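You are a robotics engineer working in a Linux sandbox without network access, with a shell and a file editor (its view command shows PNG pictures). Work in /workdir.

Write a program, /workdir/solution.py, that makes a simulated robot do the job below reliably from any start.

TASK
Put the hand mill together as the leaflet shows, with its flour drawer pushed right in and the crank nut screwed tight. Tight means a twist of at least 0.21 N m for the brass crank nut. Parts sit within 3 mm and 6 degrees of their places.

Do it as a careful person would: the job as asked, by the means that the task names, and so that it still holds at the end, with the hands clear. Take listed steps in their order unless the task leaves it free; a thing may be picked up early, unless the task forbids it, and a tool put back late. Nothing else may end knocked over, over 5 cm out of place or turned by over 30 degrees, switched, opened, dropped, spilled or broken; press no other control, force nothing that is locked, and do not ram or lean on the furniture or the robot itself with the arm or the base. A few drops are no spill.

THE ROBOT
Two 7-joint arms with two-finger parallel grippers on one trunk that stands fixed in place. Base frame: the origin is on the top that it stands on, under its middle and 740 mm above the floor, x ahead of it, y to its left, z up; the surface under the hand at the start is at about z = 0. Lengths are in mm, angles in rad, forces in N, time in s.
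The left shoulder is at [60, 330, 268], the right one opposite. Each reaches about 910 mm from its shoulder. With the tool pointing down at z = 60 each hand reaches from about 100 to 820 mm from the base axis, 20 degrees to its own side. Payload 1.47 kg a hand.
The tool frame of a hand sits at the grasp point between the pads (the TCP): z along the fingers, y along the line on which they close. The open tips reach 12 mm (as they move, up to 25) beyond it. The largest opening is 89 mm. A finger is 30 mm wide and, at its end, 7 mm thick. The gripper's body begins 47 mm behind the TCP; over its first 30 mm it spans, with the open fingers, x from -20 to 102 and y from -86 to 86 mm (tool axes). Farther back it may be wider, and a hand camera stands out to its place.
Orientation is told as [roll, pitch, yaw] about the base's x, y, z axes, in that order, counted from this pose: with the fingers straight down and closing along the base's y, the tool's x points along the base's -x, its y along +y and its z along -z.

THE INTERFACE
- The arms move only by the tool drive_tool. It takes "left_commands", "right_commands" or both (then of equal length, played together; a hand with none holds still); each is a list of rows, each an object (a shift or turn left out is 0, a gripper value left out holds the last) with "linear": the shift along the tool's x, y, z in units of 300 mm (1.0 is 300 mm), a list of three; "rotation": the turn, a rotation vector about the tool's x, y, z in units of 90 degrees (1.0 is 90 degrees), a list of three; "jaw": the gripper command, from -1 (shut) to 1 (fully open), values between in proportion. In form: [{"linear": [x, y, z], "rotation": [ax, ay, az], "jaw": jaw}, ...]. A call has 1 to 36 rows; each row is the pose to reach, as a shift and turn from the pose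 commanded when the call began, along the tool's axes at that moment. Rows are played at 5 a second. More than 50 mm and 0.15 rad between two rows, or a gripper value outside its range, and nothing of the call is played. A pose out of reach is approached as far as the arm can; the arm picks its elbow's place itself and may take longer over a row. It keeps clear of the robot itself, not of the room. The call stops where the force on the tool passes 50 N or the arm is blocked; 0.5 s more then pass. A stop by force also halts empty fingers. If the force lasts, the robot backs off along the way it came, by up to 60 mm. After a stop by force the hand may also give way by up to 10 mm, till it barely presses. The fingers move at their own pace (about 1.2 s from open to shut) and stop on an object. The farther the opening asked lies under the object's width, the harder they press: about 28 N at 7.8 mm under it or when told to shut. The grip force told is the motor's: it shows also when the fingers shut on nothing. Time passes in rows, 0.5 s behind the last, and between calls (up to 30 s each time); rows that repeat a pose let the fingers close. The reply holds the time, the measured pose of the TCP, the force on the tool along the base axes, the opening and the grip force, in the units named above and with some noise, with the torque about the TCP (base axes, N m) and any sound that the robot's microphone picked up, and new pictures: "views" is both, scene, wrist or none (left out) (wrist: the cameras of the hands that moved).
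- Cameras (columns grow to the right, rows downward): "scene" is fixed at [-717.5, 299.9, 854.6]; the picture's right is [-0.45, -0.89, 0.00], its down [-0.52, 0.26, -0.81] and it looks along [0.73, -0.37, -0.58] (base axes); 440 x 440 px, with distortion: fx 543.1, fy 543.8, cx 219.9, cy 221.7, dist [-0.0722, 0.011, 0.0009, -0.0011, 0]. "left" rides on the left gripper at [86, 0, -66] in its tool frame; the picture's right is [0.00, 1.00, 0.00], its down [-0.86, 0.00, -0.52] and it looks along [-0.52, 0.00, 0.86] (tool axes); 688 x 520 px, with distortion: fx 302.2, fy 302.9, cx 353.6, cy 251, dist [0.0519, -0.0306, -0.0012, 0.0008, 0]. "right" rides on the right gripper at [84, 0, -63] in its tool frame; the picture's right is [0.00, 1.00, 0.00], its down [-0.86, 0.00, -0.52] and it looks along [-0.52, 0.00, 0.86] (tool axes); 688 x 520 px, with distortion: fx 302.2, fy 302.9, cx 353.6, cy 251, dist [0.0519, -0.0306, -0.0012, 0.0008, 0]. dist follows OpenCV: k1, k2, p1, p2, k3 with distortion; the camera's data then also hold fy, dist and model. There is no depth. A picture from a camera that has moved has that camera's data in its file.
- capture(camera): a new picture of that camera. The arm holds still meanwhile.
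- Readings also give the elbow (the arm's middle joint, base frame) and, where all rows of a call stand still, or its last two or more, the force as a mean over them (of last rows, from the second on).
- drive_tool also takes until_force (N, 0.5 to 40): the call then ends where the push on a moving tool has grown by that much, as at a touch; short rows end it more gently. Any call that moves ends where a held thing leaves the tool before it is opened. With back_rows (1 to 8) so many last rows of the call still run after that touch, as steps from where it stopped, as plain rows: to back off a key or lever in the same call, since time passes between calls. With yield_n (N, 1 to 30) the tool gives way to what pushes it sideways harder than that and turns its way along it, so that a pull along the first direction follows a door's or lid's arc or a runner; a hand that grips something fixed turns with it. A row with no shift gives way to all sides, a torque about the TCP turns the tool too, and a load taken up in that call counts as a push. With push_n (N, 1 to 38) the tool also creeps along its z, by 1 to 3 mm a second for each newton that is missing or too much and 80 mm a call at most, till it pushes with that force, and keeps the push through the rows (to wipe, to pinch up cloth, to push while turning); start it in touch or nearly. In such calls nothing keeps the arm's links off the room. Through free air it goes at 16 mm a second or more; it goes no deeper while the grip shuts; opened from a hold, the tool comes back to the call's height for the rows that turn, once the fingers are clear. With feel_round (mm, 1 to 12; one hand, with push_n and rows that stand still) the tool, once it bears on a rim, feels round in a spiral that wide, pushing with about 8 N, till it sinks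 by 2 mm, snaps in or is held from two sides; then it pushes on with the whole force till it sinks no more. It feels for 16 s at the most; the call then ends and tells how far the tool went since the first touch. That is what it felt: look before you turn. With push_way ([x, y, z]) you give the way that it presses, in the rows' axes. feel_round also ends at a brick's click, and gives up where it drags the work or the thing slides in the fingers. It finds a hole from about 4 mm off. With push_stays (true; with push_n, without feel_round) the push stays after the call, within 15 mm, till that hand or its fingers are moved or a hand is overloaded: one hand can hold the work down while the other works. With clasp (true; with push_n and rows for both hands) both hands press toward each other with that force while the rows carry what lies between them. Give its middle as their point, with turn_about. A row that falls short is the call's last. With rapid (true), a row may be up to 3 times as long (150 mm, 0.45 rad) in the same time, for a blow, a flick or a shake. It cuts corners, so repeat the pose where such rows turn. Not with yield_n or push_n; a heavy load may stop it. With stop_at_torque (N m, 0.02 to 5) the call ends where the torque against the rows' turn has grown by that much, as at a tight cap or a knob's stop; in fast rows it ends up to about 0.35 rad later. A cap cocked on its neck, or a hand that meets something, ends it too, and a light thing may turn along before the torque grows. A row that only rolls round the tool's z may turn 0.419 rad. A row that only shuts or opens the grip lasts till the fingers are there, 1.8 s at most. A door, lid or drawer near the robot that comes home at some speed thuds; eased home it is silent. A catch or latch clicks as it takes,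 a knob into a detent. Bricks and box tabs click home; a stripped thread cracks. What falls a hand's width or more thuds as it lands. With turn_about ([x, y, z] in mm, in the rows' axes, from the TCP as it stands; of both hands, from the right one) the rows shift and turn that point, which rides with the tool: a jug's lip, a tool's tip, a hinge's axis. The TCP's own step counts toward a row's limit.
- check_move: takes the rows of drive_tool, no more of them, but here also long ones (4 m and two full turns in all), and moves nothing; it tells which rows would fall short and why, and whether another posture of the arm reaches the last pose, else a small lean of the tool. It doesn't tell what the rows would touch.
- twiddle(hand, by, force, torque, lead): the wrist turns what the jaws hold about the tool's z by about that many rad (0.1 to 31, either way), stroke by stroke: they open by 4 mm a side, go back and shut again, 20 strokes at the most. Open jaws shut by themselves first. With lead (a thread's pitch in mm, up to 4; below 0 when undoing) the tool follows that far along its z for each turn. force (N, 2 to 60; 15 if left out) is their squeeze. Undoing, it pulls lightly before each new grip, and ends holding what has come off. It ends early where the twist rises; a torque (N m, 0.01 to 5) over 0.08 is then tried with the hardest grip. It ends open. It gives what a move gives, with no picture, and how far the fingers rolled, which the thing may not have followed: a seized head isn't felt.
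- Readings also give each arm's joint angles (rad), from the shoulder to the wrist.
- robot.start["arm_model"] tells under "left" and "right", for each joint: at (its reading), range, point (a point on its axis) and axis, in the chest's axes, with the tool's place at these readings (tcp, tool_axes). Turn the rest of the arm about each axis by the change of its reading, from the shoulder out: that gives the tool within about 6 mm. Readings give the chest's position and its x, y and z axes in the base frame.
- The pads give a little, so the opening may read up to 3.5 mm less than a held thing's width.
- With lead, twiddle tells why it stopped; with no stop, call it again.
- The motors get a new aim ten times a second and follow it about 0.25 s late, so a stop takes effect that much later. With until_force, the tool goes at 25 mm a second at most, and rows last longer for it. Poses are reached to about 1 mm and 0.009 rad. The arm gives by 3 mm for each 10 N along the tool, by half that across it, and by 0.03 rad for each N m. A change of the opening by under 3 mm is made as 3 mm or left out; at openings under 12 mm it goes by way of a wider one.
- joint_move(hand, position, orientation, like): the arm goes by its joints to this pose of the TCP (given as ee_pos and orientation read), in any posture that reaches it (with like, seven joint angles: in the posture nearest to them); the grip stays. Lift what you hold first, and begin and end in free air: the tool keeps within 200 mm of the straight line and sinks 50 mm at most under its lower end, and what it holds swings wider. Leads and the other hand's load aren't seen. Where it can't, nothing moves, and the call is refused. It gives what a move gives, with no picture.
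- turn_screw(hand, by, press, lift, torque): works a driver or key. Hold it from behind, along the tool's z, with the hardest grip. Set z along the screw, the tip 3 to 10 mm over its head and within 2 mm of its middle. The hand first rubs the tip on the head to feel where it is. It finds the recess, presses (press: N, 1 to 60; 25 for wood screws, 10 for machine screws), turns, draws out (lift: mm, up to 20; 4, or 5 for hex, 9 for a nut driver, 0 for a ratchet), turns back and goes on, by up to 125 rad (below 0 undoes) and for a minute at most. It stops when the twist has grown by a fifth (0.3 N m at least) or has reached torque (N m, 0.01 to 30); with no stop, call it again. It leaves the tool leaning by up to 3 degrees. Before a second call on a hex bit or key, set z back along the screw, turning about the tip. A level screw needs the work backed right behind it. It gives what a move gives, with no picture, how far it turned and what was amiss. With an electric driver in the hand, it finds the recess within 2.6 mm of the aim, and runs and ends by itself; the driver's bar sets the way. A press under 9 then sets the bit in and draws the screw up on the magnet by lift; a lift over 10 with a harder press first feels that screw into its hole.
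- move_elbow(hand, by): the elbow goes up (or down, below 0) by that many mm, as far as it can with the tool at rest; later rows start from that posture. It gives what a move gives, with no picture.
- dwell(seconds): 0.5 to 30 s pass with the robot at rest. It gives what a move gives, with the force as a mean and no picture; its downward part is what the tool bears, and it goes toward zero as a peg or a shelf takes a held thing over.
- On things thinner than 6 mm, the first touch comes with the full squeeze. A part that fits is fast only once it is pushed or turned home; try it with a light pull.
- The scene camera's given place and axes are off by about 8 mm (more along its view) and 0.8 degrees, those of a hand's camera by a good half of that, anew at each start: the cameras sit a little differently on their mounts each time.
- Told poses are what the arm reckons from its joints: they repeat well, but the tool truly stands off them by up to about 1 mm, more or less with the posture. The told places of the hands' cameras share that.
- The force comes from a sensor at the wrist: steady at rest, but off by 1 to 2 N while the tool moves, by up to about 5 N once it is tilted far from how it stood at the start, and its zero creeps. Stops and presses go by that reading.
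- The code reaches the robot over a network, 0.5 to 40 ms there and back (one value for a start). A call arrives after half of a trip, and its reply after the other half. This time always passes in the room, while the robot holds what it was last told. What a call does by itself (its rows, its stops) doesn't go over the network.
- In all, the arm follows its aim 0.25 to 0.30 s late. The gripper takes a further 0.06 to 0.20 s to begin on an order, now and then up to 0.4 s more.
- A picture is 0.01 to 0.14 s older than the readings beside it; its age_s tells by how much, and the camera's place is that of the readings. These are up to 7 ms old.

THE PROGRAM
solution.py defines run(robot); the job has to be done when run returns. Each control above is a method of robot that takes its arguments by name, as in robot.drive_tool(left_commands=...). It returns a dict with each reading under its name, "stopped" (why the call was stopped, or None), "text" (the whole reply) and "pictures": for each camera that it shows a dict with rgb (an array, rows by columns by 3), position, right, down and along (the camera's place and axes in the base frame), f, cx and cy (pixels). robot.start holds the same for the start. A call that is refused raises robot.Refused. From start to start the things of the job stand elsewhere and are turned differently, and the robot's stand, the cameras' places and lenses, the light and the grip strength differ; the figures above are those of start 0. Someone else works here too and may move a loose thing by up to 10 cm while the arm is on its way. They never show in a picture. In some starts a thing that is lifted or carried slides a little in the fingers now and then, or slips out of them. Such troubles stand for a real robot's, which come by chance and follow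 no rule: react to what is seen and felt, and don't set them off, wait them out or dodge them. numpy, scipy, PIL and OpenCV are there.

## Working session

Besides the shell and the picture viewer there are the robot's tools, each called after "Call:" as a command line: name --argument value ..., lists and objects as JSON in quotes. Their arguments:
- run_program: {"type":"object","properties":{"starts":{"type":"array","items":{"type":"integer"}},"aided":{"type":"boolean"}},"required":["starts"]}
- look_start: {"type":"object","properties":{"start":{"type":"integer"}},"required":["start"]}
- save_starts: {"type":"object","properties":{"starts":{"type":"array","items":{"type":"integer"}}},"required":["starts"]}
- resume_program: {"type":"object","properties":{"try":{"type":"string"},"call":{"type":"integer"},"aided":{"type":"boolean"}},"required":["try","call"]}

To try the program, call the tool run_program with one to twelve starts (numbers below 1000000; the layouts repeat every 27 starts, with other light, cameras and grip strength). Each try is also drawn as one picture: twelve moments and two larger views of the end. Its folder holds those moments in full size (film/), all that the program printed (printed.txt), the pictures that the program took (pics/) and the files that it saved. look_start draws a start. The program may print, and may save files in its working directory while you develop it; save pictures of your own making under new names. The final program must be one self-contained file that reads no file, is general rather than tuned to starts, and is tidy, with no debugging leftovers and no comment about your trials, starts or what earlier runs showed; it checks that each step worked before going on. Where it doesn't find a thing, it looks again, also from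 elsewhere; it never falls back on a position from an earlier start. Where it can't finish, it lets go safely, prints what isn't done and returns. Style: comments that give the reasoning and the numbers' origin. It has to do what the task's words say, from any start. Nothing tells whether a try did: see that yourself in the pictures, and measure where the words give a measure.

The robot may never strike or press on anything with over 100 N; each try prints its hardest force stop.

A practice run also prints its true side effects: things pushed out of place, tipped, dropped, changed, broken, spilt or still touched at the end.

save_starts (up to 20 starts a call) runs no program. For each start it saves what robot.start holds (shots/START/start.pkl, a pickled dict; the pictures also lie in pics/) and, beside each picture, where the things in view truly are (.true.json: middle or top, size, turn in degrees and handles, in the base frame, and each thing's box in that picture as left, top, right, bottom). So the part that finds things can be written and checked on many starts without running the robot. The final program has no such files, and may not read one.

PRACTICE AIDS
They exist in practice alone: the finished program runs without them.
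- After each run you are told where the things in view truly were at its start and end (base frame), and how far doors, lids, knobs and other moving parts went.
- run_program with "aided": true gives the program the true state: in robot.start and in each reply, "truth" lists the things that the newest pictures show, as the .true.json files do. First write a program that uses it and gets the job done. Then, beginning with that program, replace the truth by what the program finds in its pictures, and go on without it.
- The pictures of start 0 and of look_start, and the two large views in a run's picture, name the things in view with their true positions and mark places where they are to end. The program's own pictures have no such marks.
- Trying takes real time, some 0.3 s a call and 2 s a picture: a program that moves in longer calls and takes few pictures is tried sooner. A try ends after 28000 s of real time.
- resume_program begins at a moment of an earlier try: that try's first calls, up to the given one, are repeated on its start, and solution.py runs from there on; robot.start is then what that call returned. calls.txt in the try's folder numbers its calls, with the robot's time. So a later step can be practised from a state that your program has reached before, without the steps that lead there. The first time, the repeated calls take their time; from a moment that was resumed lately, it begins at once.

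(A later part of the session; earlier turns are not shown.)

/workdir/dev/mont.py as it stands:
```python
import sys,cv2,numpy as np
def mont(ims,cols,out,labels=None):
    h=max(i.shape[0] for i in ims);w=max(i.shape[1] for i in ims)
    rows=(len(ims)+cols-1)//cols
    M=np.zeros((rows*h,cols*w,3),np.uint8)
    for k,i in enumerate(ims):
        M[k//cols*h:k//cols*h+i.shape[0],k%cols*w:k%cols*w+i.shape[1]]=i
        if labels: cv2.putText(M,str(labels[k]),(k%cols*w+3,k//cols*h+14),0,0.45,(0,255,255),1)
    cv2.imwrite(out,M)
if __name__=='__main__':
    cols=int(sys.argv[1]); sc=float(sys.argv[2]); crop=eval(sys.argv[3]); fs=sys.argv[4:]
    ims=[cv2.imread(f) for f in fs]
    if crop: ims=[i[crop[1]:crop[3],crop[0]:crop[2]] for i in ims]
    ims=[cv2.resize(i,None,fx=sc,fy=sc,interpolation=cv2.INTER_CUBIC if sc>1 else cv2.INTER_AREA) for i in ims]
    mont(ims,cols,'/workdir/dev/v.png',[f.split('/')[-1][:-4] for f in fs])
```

View /workdir/runs/006_start4/film.png

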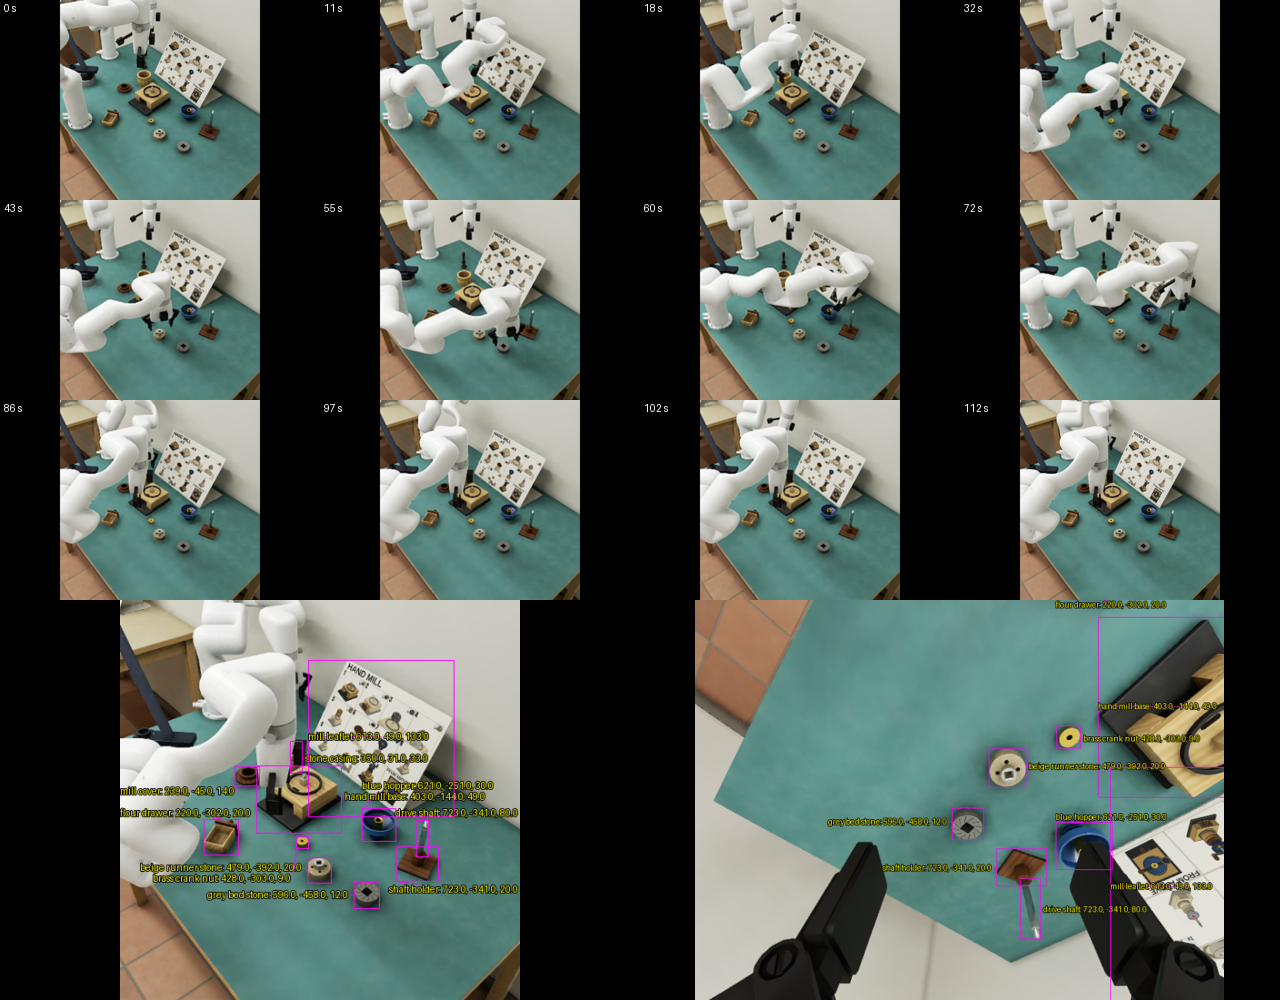

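View /workdir/dev/v.png

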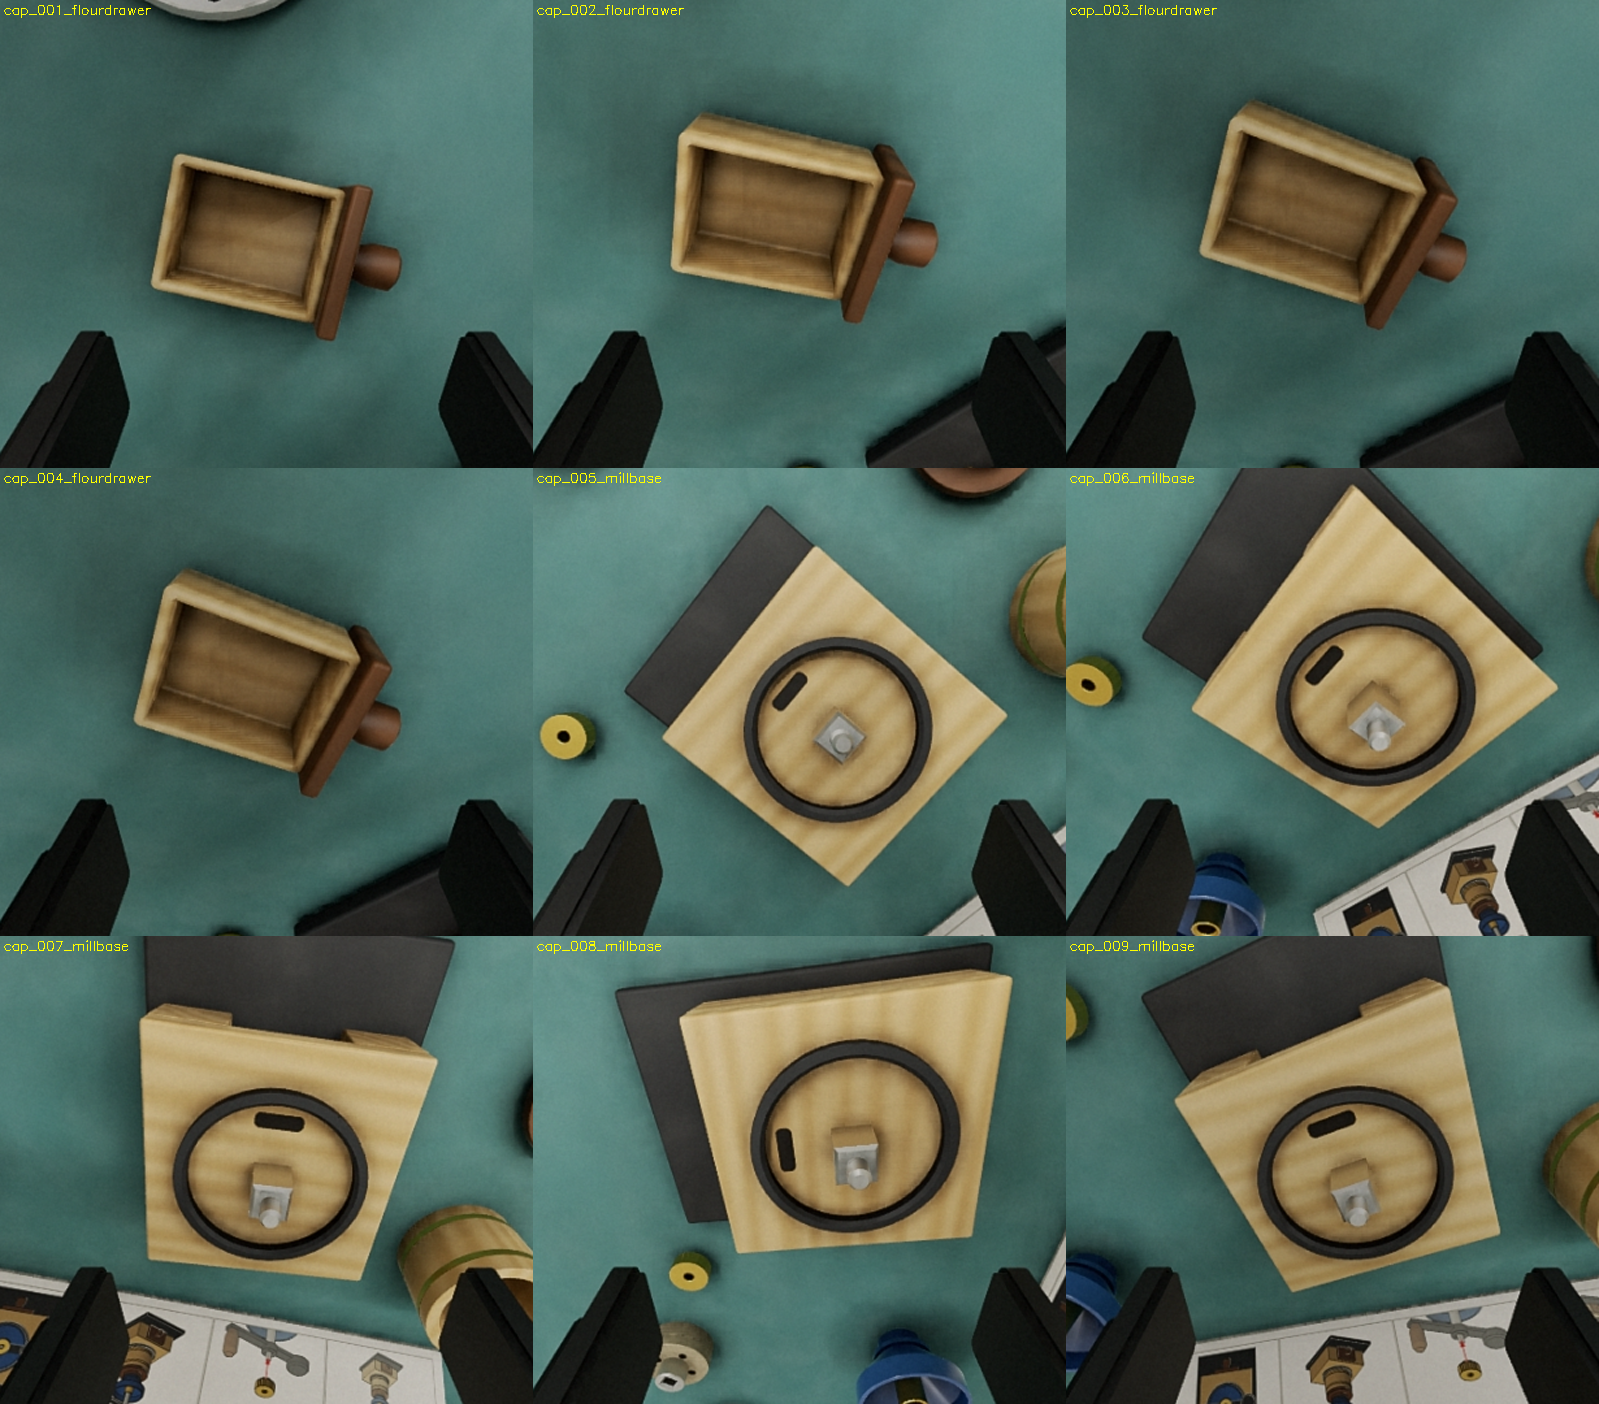

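```bash
cd /workdir; python3 dev/mont.py 4 2.2 "(255,160,455,340)" runs/006_start4/cap_01[0-9]*.png runs/006_start4/cap_02[01]*.png; cp dev/v.png dev/v2.png; python3 dev/mont.py 4 1.5 "(205,90,505,370)" runs/006_start4/cap_02[2-9]*.png runs/006_start4/cap_03[0-7]*.png
```

```text
(no output)
```

View /workdir/dev/v2.png

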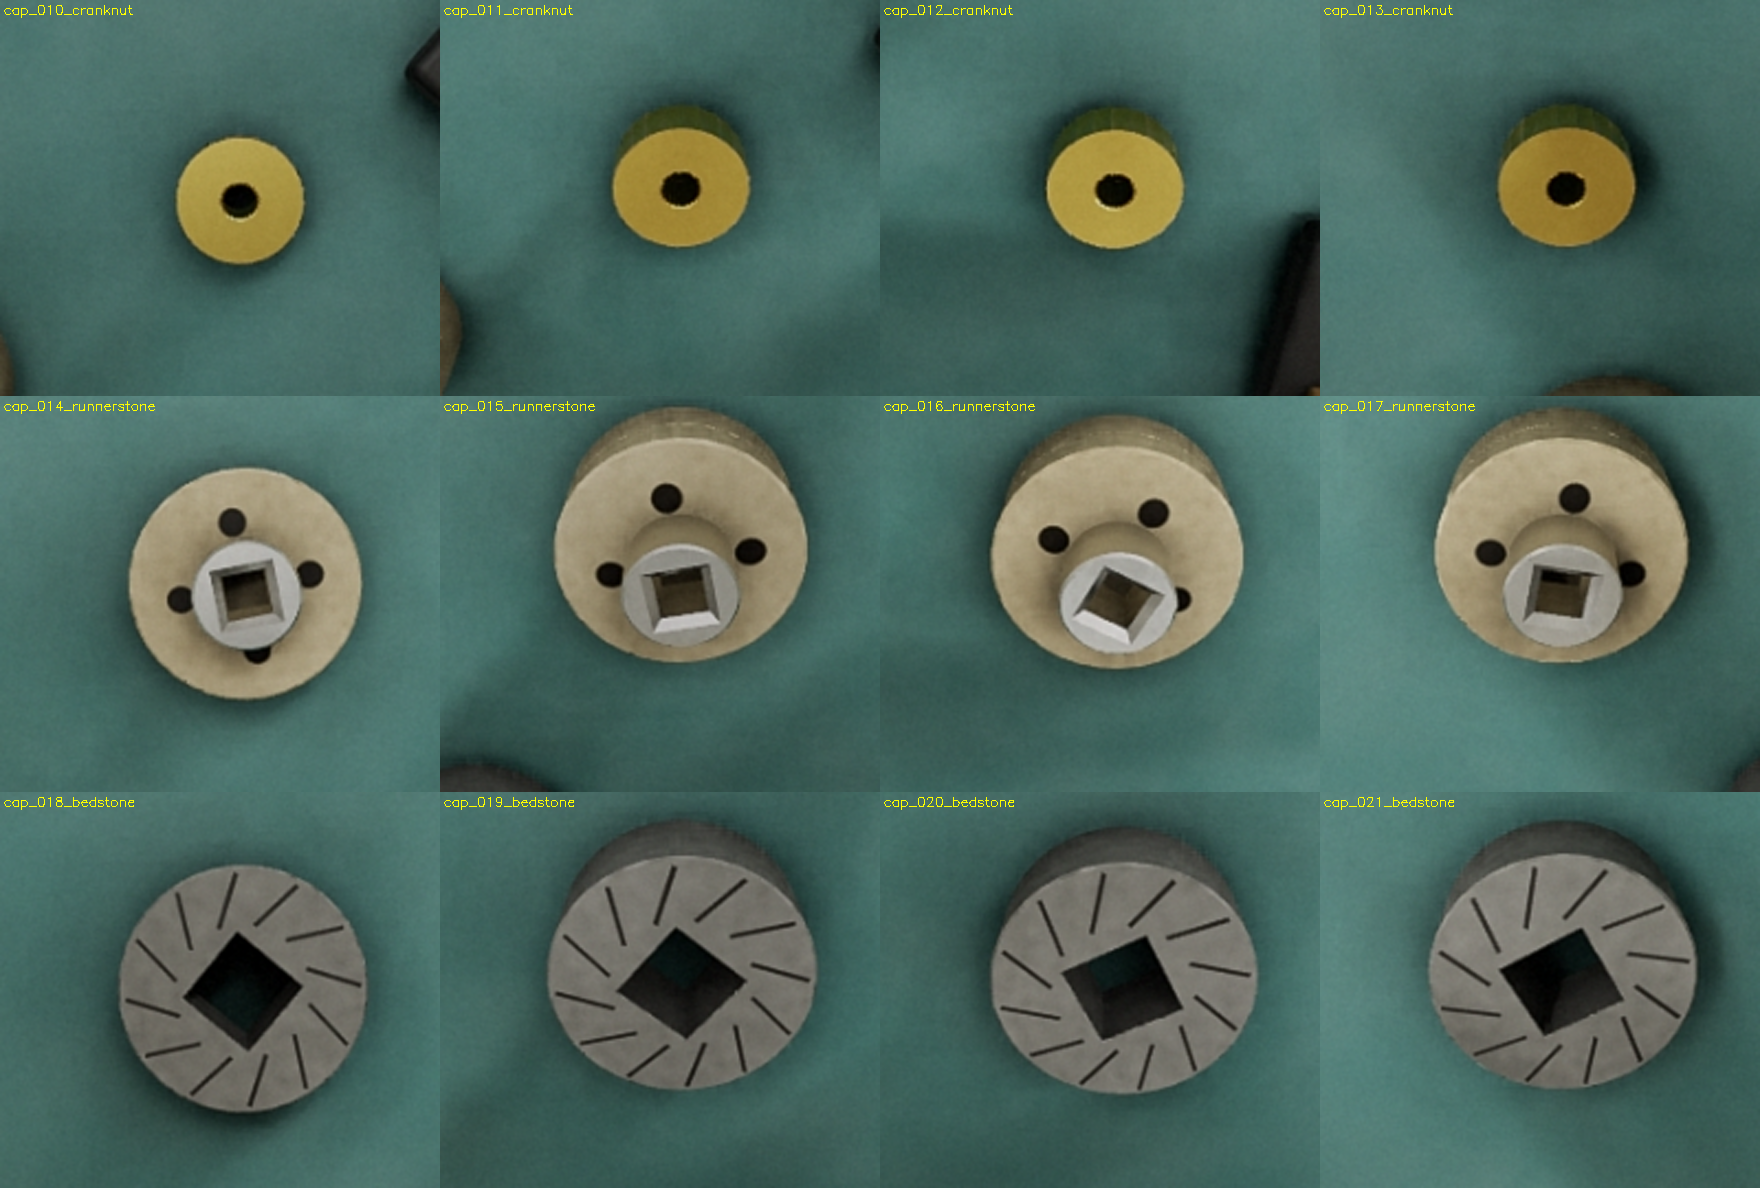

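View /workdir/dev/v.png

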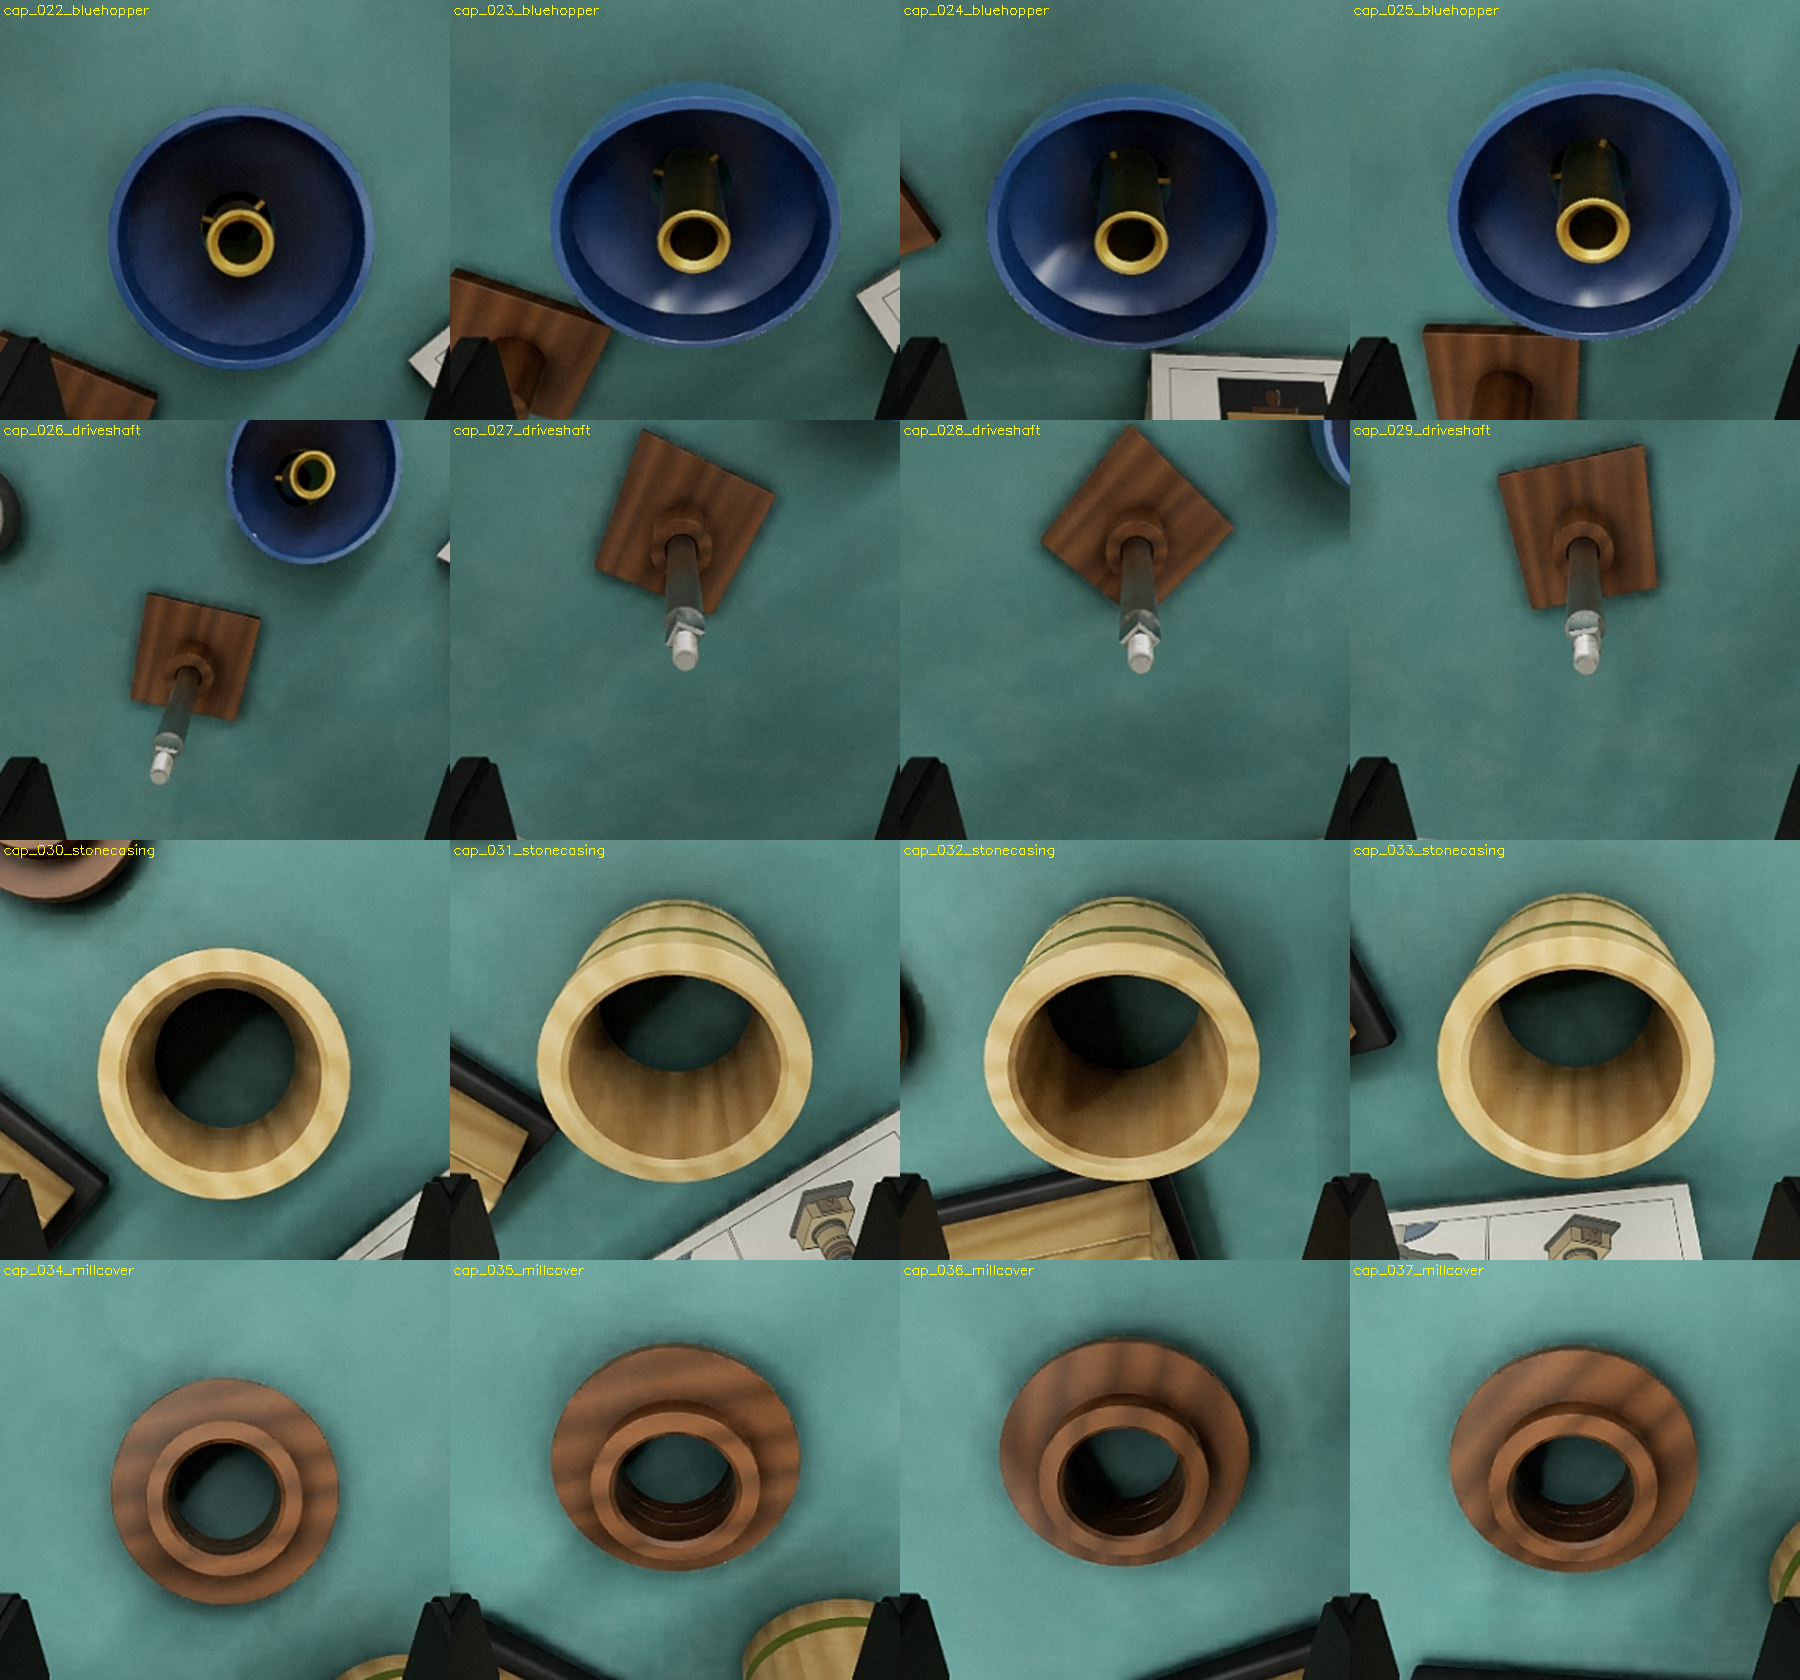

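```bash
cd /workdir; python3 dev/mont.py 4 0.66 "None" runs/006_start4/cap_03[89]*.png runs/006_start4/cap_04*.png; python3 -c "
import pickle,glob,numpy as np
for f in sorted(glob.glob('runs/006_start4/cap*.pkl')):
    d=pickle.load(open(f,'rb')); h=list(d['pictures'])[0]
    print(f[-22:],h,d[h+'_ee_pos'],d[h+'_orientation'],d[h+'_joint angles'],d[h+'_elbow'])
print(d.keys(), d['taken'])
"; head -c 1500 runs/006_start4/calls.txt; ls runs/006_start4/pics | head -5; ls runs/006_start4/film
```

```text
ap_001_flourdrawer.pkl right [250.4, -302.9, 96.5] [-0.007, 0.403, -0.004] [1.014, -0.654, -0.962, 2.798, -0.449, 1.23, -2.613] [15.0, -483.8, 518.7]
ap_002_flourdrawer.pkl right [233.0, -301.1, 94.4] [0.003, -0.005, 0.001] [1.026, -1.688, -1.087, 3.094, -1.096, 1.705, -2.159] [-52.8, -604.9, 257.9]
ap_003_flourdrawer.pkl right [232.3, -300.4, 94.0] [0.002, -0.003, 0.145] [1.038, -1.702, -1.093, 3.094, -1.1, 1.721, -2.292] [-49.1, -607.0, 253.9]
ap_004_flourdrawer.pkl right [232.3, -300.5, 94.0] [0.002, -0.003, 0.145] [1.038, -1.702, -1.093, 3.094, -1.1, 1.721, -2.29] [-49.1, -607.0, 253.9]
4/cap_005_millbase.pkl right [431.2, -144.0, 178.9] [0.005, 0.395, 0.002] [2.34, -1.255, -1.389, 1.892, -0.846, 1.792, -1.96] [289.1, -492.0, 367.9]
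4/cap_006_millbase.pkl right [401.9, -144.5, 174.0] [-0.002, -0.003, -0.002] [2.114, -1.239, -1.223, 2.316, -1.1, 1.587, -1.789] [242.0, -536.9, 380.0]
4/cap_007_millbase.pkl right [402.6, -144.2, 174.4] [0.003, -0.007, 1.007] [2.168, -1.381, -1.194, 2.304, -1.175, 1.707, -2.754] [260.0, -538.0, 342.0]
4/cap_008_millbase.pkl right [402.7, -143.7, 173.8] [-0.007, -0.005, -0.803] [2.07, -1.096, -1.251, 2.318, -1.014, 1.475, -1.044] [224.9, -528.1, 416.9]
4/cap_009_millbase.pkl right [402.8, -144.1, 174.9] [0.005, -0.004, 0.504] [2.143, -1.321, -1.208, 2.306, -1.141, 1.653, -2.272] [253.1, -538.2, 358.9]
4/cap_010_cranknut.pkl right [458.9, -302.8, 77.5] [-0.005, 0.395, 0.002] [2.002, -1.398, -1.525, 1.997, -1.094, 1.801, -2.255] [228.0, -570.0, 321.0]
4/cap_011_cranknut.pkl right [440.6, -303.2, 77.1] [0.001, -0.002, 0.004] [1.691, -1.443, -1.435, 2.431, -1.386, 1.56, -2.155] [146.9, -611.0, 311.9]
4/cap_012_cranknut.pkl right [433.9, -293.0, 77.0] [0.004, -0.004, 0.963] [1.742, -1.681, -1.375, 2.443, -1.487, 1.777, -3.061] [160.9, -609.0, 245.8]
4/cap_013_cranknut.pkl right [432.1, -315.4, 76.8] [-0.001, -0.004, -1.201] [1.667, -1.609, -1.391, 2.456, -1.457, 1.717, -0.956] [139.9, -616.9, 265.9]
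ap_014_runnerstone.pkl right [510.8, -393.6, 96.0] [0.0, 0.394, -0.003] [2.037, -1.656, -1.307, 1.728, -1.349, 2.157, -2.419] [237.0, -569.0, 257.2]
ap_015_runnerstone.pkl right [491.2, -391.6, 94.7] [-0.009, -0.007, 0.003] [1.688, -1.693, -1.321, 2.229, -1.525, 1.845, -2.381] [145.0, -613.8, 244.9]
ap_016_runnerstone.pkl right [486.5, -384.8, 94.4] [0.0, -0.005, 0.702] [1.691, -1.735, -1.306, 2.246, -1.536, 1.874, -3.063] [146.1, -613.1, 234.1]
ap_017_runnerstone.pkl right [483.8, -403.7, 94.6] [-0.002, -0.002, -1.208] [1.627, -1.62, -1.351, 2.243, -1.473, 1.775, -1.201] [128.0, -620.2, 264.9]
4/cap_018_bedstone.pkl right [627.4, -458.7, 84.6] [0.0, 0.398, -0.002] [2.386, -1.504, -1.45, 1.011, -1.464, 2.093, -2.845] [308.2, -491.9, 293.9]
4/cap_019_bedstone.pkl right [608.1, -457.6, 83.1] [-0.005, -0.004, 0.002] [1.92, -1.611, -1.384, 1.731, -1.587, 1.759, -2.639] [207.9, -588.2, 266.0]
4/cap_020_bedstone.pkl right [605.6, -454.0, 83.7] [-0.004, 0.002, 0.428] [1.922, -1.62, -1.375, 1.74, -1.59, 1.773, -3.058] [209.0, -588.0, 264.1]
4/cap_021_bedstone.pkl right [600.5, -469.7, 83.9] [0.003, 0.007, -1.204] [1.888, -1.639, -1.361, 1.744, -1.597, 1.785, -1.457] [200.1, -591.7, 258.9]
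cap_022_bluehopper.pkl right [652.1, -251.0, 116.1] [0.003, 0.398, 0.002] [2.813, -1.445, -1.459, 0.789, -1.356, 2.087, -2.604] [351.0, -373.9, 310.9]
cap_023_bluehopper.pkl right [632.9, -251.8, 114.6] [-0.002, -0.009, -0.001] [2.328, -1.506, -1.393, 1.641, -1.501, 1.74, -2.302] [298.0, -506.1, 296.0]
cap_024_bluehopper.pkl right [627.5, -240.2, 114.1] [0.003, -0.003, 0.787] [2.384, -1.676, -1.241, 1.649, -1.651, 1.901, -3.068] [307.0, -496.0, 253.9]
cap_025_bluehopper.pkl right [635.6, -257.6, 115.2] [0.0, 0.002, -0.388] [2.377, -1.682, -1.227, 1.62, -1.672, 1.92, -1.936] [305.9, -496.8, 253.0]
cap_026_driveshaft.pkl right [693.5, -300.4, 230.4] [-0.026, 0.199, -0.201] [2.974, -1.272, -1.281, 0.391, -1.649, 2.147, -2.67] [339.8, -326.1, 369.1]
cap_027_driveshaft.pkl right [735.4, -340.1, 207.0] [0.005, -0.001, 0.004] [2.684, -1.429, -1.147, 0.836, -1.751, 1.976, -2.773] [339.0, -414.0, 331.0]
cap_028_driveshaft.pkl right [734.2, -338.1, 206.7] [-0.003, 0.0, 0.307] [2.655, -1.356, -1.319, 0.85, -1.574, 1.901, -3.06] [334.1, -417.9, 343.0]
cap_029_driveshaft.pkl right [733.6, -347.0, 206.2] [0.002, 0.0, -0.6] [2.632, -1.347, -1.344, 0.857, -1.543, 1.885, -2.162] [332.1, -423.1, 344.9]
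ap_030_stonecasing.pkl left [381.3, 31.4, 121.6] [0.002, 0.394, 0.0] [0.764, 0.274, -0.14, 1.997, 0.281, 1.213, -2.66] [157.9, 246.0, 535.9]
ap_031_stonecasing.pkl left [362.0, 31.0, 120.5] [-0.002, 0.005, 0.002] [0.88, 0.014, -0.101, 2.361, 0.009, 0.77, -2.368] [100.0, 290.2, 560.1]
ap_032_stonecasing.pkl left [356.6, 20.5, 120.9] [0.005, -0.01, -1.003] [-0.688, 0.635, 1.581, 2.307, -0.789, 0.998, -2.756] [227.0, 398.8, 504.0]
ap_033_stonecasing.pkl left [360.9, 38.3, 120.1] [0.003, -0.002, 0.602] [-0.799, 0.253, 1.587, 2.37, -0.356, 0.812, -1.499] [148.1, 345.0, 552.0]
/cap_034_millcover.pkl left [269.6, -44.3, 87.8] [-0.003, 0.394, -0.005] [-0.237, 0.654, 1.237, 2.157, -0.337, 1.007, -1.93] [258.0, 326.9, 489.9]
/cap_035_millcover.pkl left [251.3, -45.0, 86.3] [0.002, 0.0, 0.003] [-0.227, 0.321, 1.325, 2.386, -0.476, 0.735, -1.686] [174.0, 303.9, 541.8]
/cap_036_millcover.pkl left [244.3, -57.7, 87.2] [0.0, -0.005, -1.201] [-0.26, 0.579, 1.421, 2.33, -0.78, 0.876, -2.651] [235.0, 323.2, 509.1]
/cap_037_millcover.pkl left [249.2, -51.4, 86.3] [0.002, 0.004, -0.6] [-0.248, 0.452, 1.37, 2.353, -0.635, 0.805, -2.166] [205.9, 314.0, 527.0]
/cap_038_millcrank.pkl left [322.7, 196.8, 193.2] [0.0, 0.321, -0.127] [-1.426, 0.799, 2.028, 2.388, -0.49, 1.484, -2.299] [135.1, 515.0, 489.3]
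/cap_039_millcrank.pkl left [327.3, 258.4, 106.0] [0.002, 0.003, 0.0] [-1.824, 0.948, 2.03, 2.798, -0.934, 1.131, -2.166] [48.9, 558.9, 457.9]
/cap_040_millcrank.pkl left [319.2, 269.4, 105.5] [0.0, -0.002, 1.201] [-2.058, 0.798, 2.203, 2.857, -0.768, 0.988, -1.129] [9.0, 516.1, 495.0]
/cap_041_millcrank.pkl left [319.3, 251.1, 106.8] [0.014, -0.002, -1.066] [-1.677, 1.225, 1.963, 2.798, -1.105, 1.37, -3.063] [80.0, 602.1, 386.0]
dict_keys(['stopped', 't', 'left_ee_pos', 'left_orientation', 'left_contact_force', 'left_moment', 'left_grip_width', 'left_grasp_force', 'left_joint angles', 'left_elbow', 'right_ee_pos', 'right_orientation', 'right_contact_force', 'right_moment', 'right_grip_width', 'right_grasp_force', 'right_joint angles', 'right_elbow', 'chest position', 'chest axes', 'truth', 'pictures', 'arm_model', 'left_mean force', 'right_mean force', "right joints allow a turn about the tool's z of", 'taken', 'right hand out of reach, approached as far as the arm can', "left joints allow a turn about the tool's z of", 'the left forearm leant on something, up to 46 N', 'hardest press of base, trunk or arm so far', 'stops so far', 'stopped in row 8 (left hand)', 'the left forearm leant on something, up to 39 N', 'stopped in row 3 (left hand)', 'the left forearm leant on something, up to 47 N', 'stopped in row 18 (left hand)']) 
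1 0.8 s drive_tool
2 2.4 s drive_tool
3 3.5 s drive_tool
4 3.5 s capture
5 5.6 s drive_tool
6 5.6 s capture
7 6.6 s drive_tool
8 6.6 s capture
9 7.4 s drive_tool
10 7.4 s capture
11 8.8 s drive_tool
12 10.8 s drive_tool
13 11.7 s drive_tool
14 11.7 s capture
15 12.9 s drive_tool
16 12.9 s capture
17 15.1 s drive_tool
18 15.1 s capture
19 18.3 s drive_tool
20 18.3 s capture
21 20.9 s drive_tool
22 20.9 s capture
23 21.9 s drive_tool
24 23.5 s drive_tool
25 24.8 s drive_tool
26 24.8 s capture
27 26.0 s drive_tool
28 26.0 s capture
29 28.2 s drive_tool
30 28.2 s capture
31 32.0 s drive_tool
32 32.0 s capture
33 33.4 s drive_tool
34 35.8 s drive_tool
35 36.9 s drive_tool
36 36.9 s capture
37 38.1 s drive_tool
38 38.1 s capture
39 39.9 s drive_tool
40 39.9 s capture
41 43.4 s drive_tool
42 43.4 s capture
43 44.8 s drive_tool
44 47.5 s drive_tool
45 48.9 s drive_tool
46 48.9 s capture
47 50.2 s drive_tool
48 50.2 s capture
49 51.6 s drive_tool
50 51.6 s capture
51 54.6 s drive_tool
52 54.6 s capture
53 56.0 s drive_tool
54 58.7 s drive_tool
55 59.9 s drive_tool
56 59.9 s capture
57 61.1 s drive_tool
58 61.1 s capture
59 63.7 s drive_tool
60 63.7 s capture
61 66.1 s drive_tool
62 66.1 s capture
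63 67.3 s drive_tool
64 68.7 s drive_tool
65 69.5 s drive_tool
66 69.5 s capture
67 70.7 s drive_tool
68 70.7 s capture
69 72.0 s drive_tool
70 72.0 s capture
71 74.0 s drive_tool
72 74.0 s capture
73 75.0 s drive_tool
74 77.2 s drive_tool
75 78.0 s drive_tool
76 79.2 s drive_tool
77 80.3 s d000_left.json
000_left.png
000_right.json
000_right.png
000_scene.json
00_0s.png
01_11s.png
02_18s.png
03_32s.png
04_43s.png
05_55s.png
06_60s.png
07_72s.png
08_86s.png
09_97s.png
10_102s.png
11_112s.png
```

View /workdir/dev/v.png

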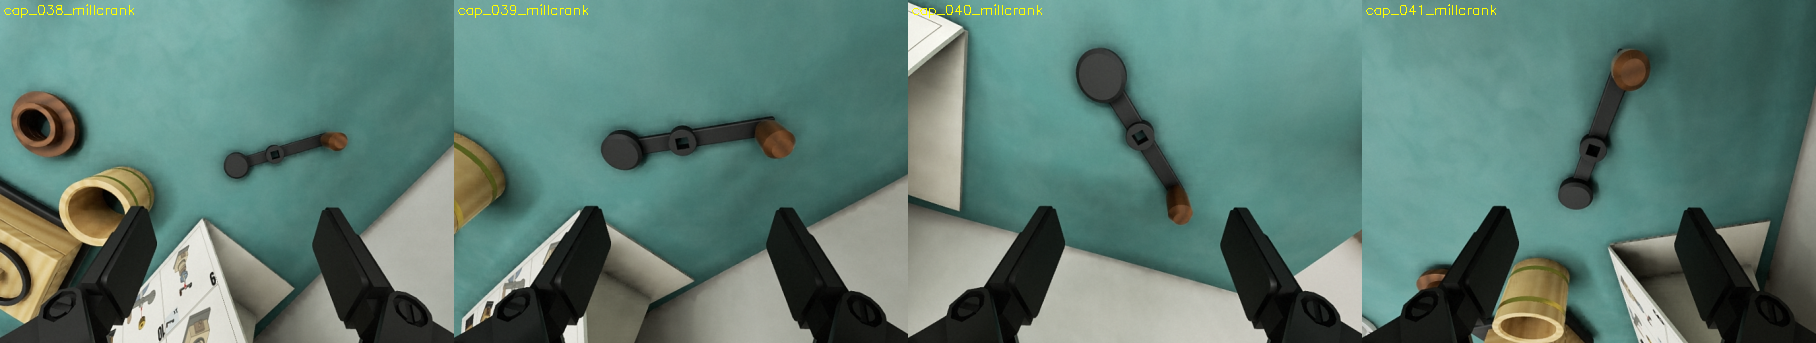

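```bash
cd /workdir; cat > dev/rect.py <<'E'
import pickle, numpy as np, cv2, sys
sys.path.insert(0,'dev')
from mont import mont
def proj(p,P):
    R=np.array([p['right'],p['down'],p['along']]); c=(P-p['position'])@R.T
    z=np.maximum(c[...,2],1e-3); x=c[...,0]/z;y=c[...,1]/z; r2=x*x+y*y
    k1,k2,p1,p2,k3=p['dist']; d=1+k1*r2+k2*r2*r2+k3*r2**3
    u=(x*d+2*p1*x*y+p2*(r2+2*x*x))*p['f']+p['cx']; v=(y*d+p1*(r2+2*y*y)+2*p2*x*y)*p['fy']+p['cy']
    bad=(c[...,2]<1)|(r2>2.4)
    u[bad]=-1e4
    return u.astype(np.float32),v.astype(np.float32)
if __name__=='__main__':
    S=7
    xs=1350-np.arange(290)*S; ys=1100-np.arange(320)*S
    P=np.stack([xs[:,None]+0*ys,0*xs[:,None]+ys,np.zeros((len(xs),len(ys)))],-1).astype(float)
    ims=[]
    for s in range(27):
        st=pickle.load(open(f'shots/{s}/start.pkl','rb'))
        out=np.zeros(P.shape,np.uint8); got=np.zeros(P.shape[:2],int)
        for c in ('scene','left','right'):
            p=st['pictures'][c]; u,v=proj(p,P)
            w=cv2.remap(p['rgb'],u,v,cv2.INTER_LINEAR); wi=w.astype(int)
            ok=(wi.sum(-1)>0)*1; teal=(wi[...,1]>1.15*wi[...,0])&(wi[...,1]>40)&(wi[...,2]>wi[...,0]); q=ok+(wi.sum(-1)>150)+teal
            m=q>got; out[m]=w[m]; got[m]=q[m]
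        out=out[:,:,::-1].copy()
        for x,y in((0,0),(60,330),(60,-330)): cv2.circle(out,(int((1100-y)/S),int((1350-x)/S)),8,(0,0,255),1)
        ims.append(out)
    mont(ims,6,'dev/v.png',list(range(27)))
E
python3 dev/rect.py
```

```text
(no output)
```

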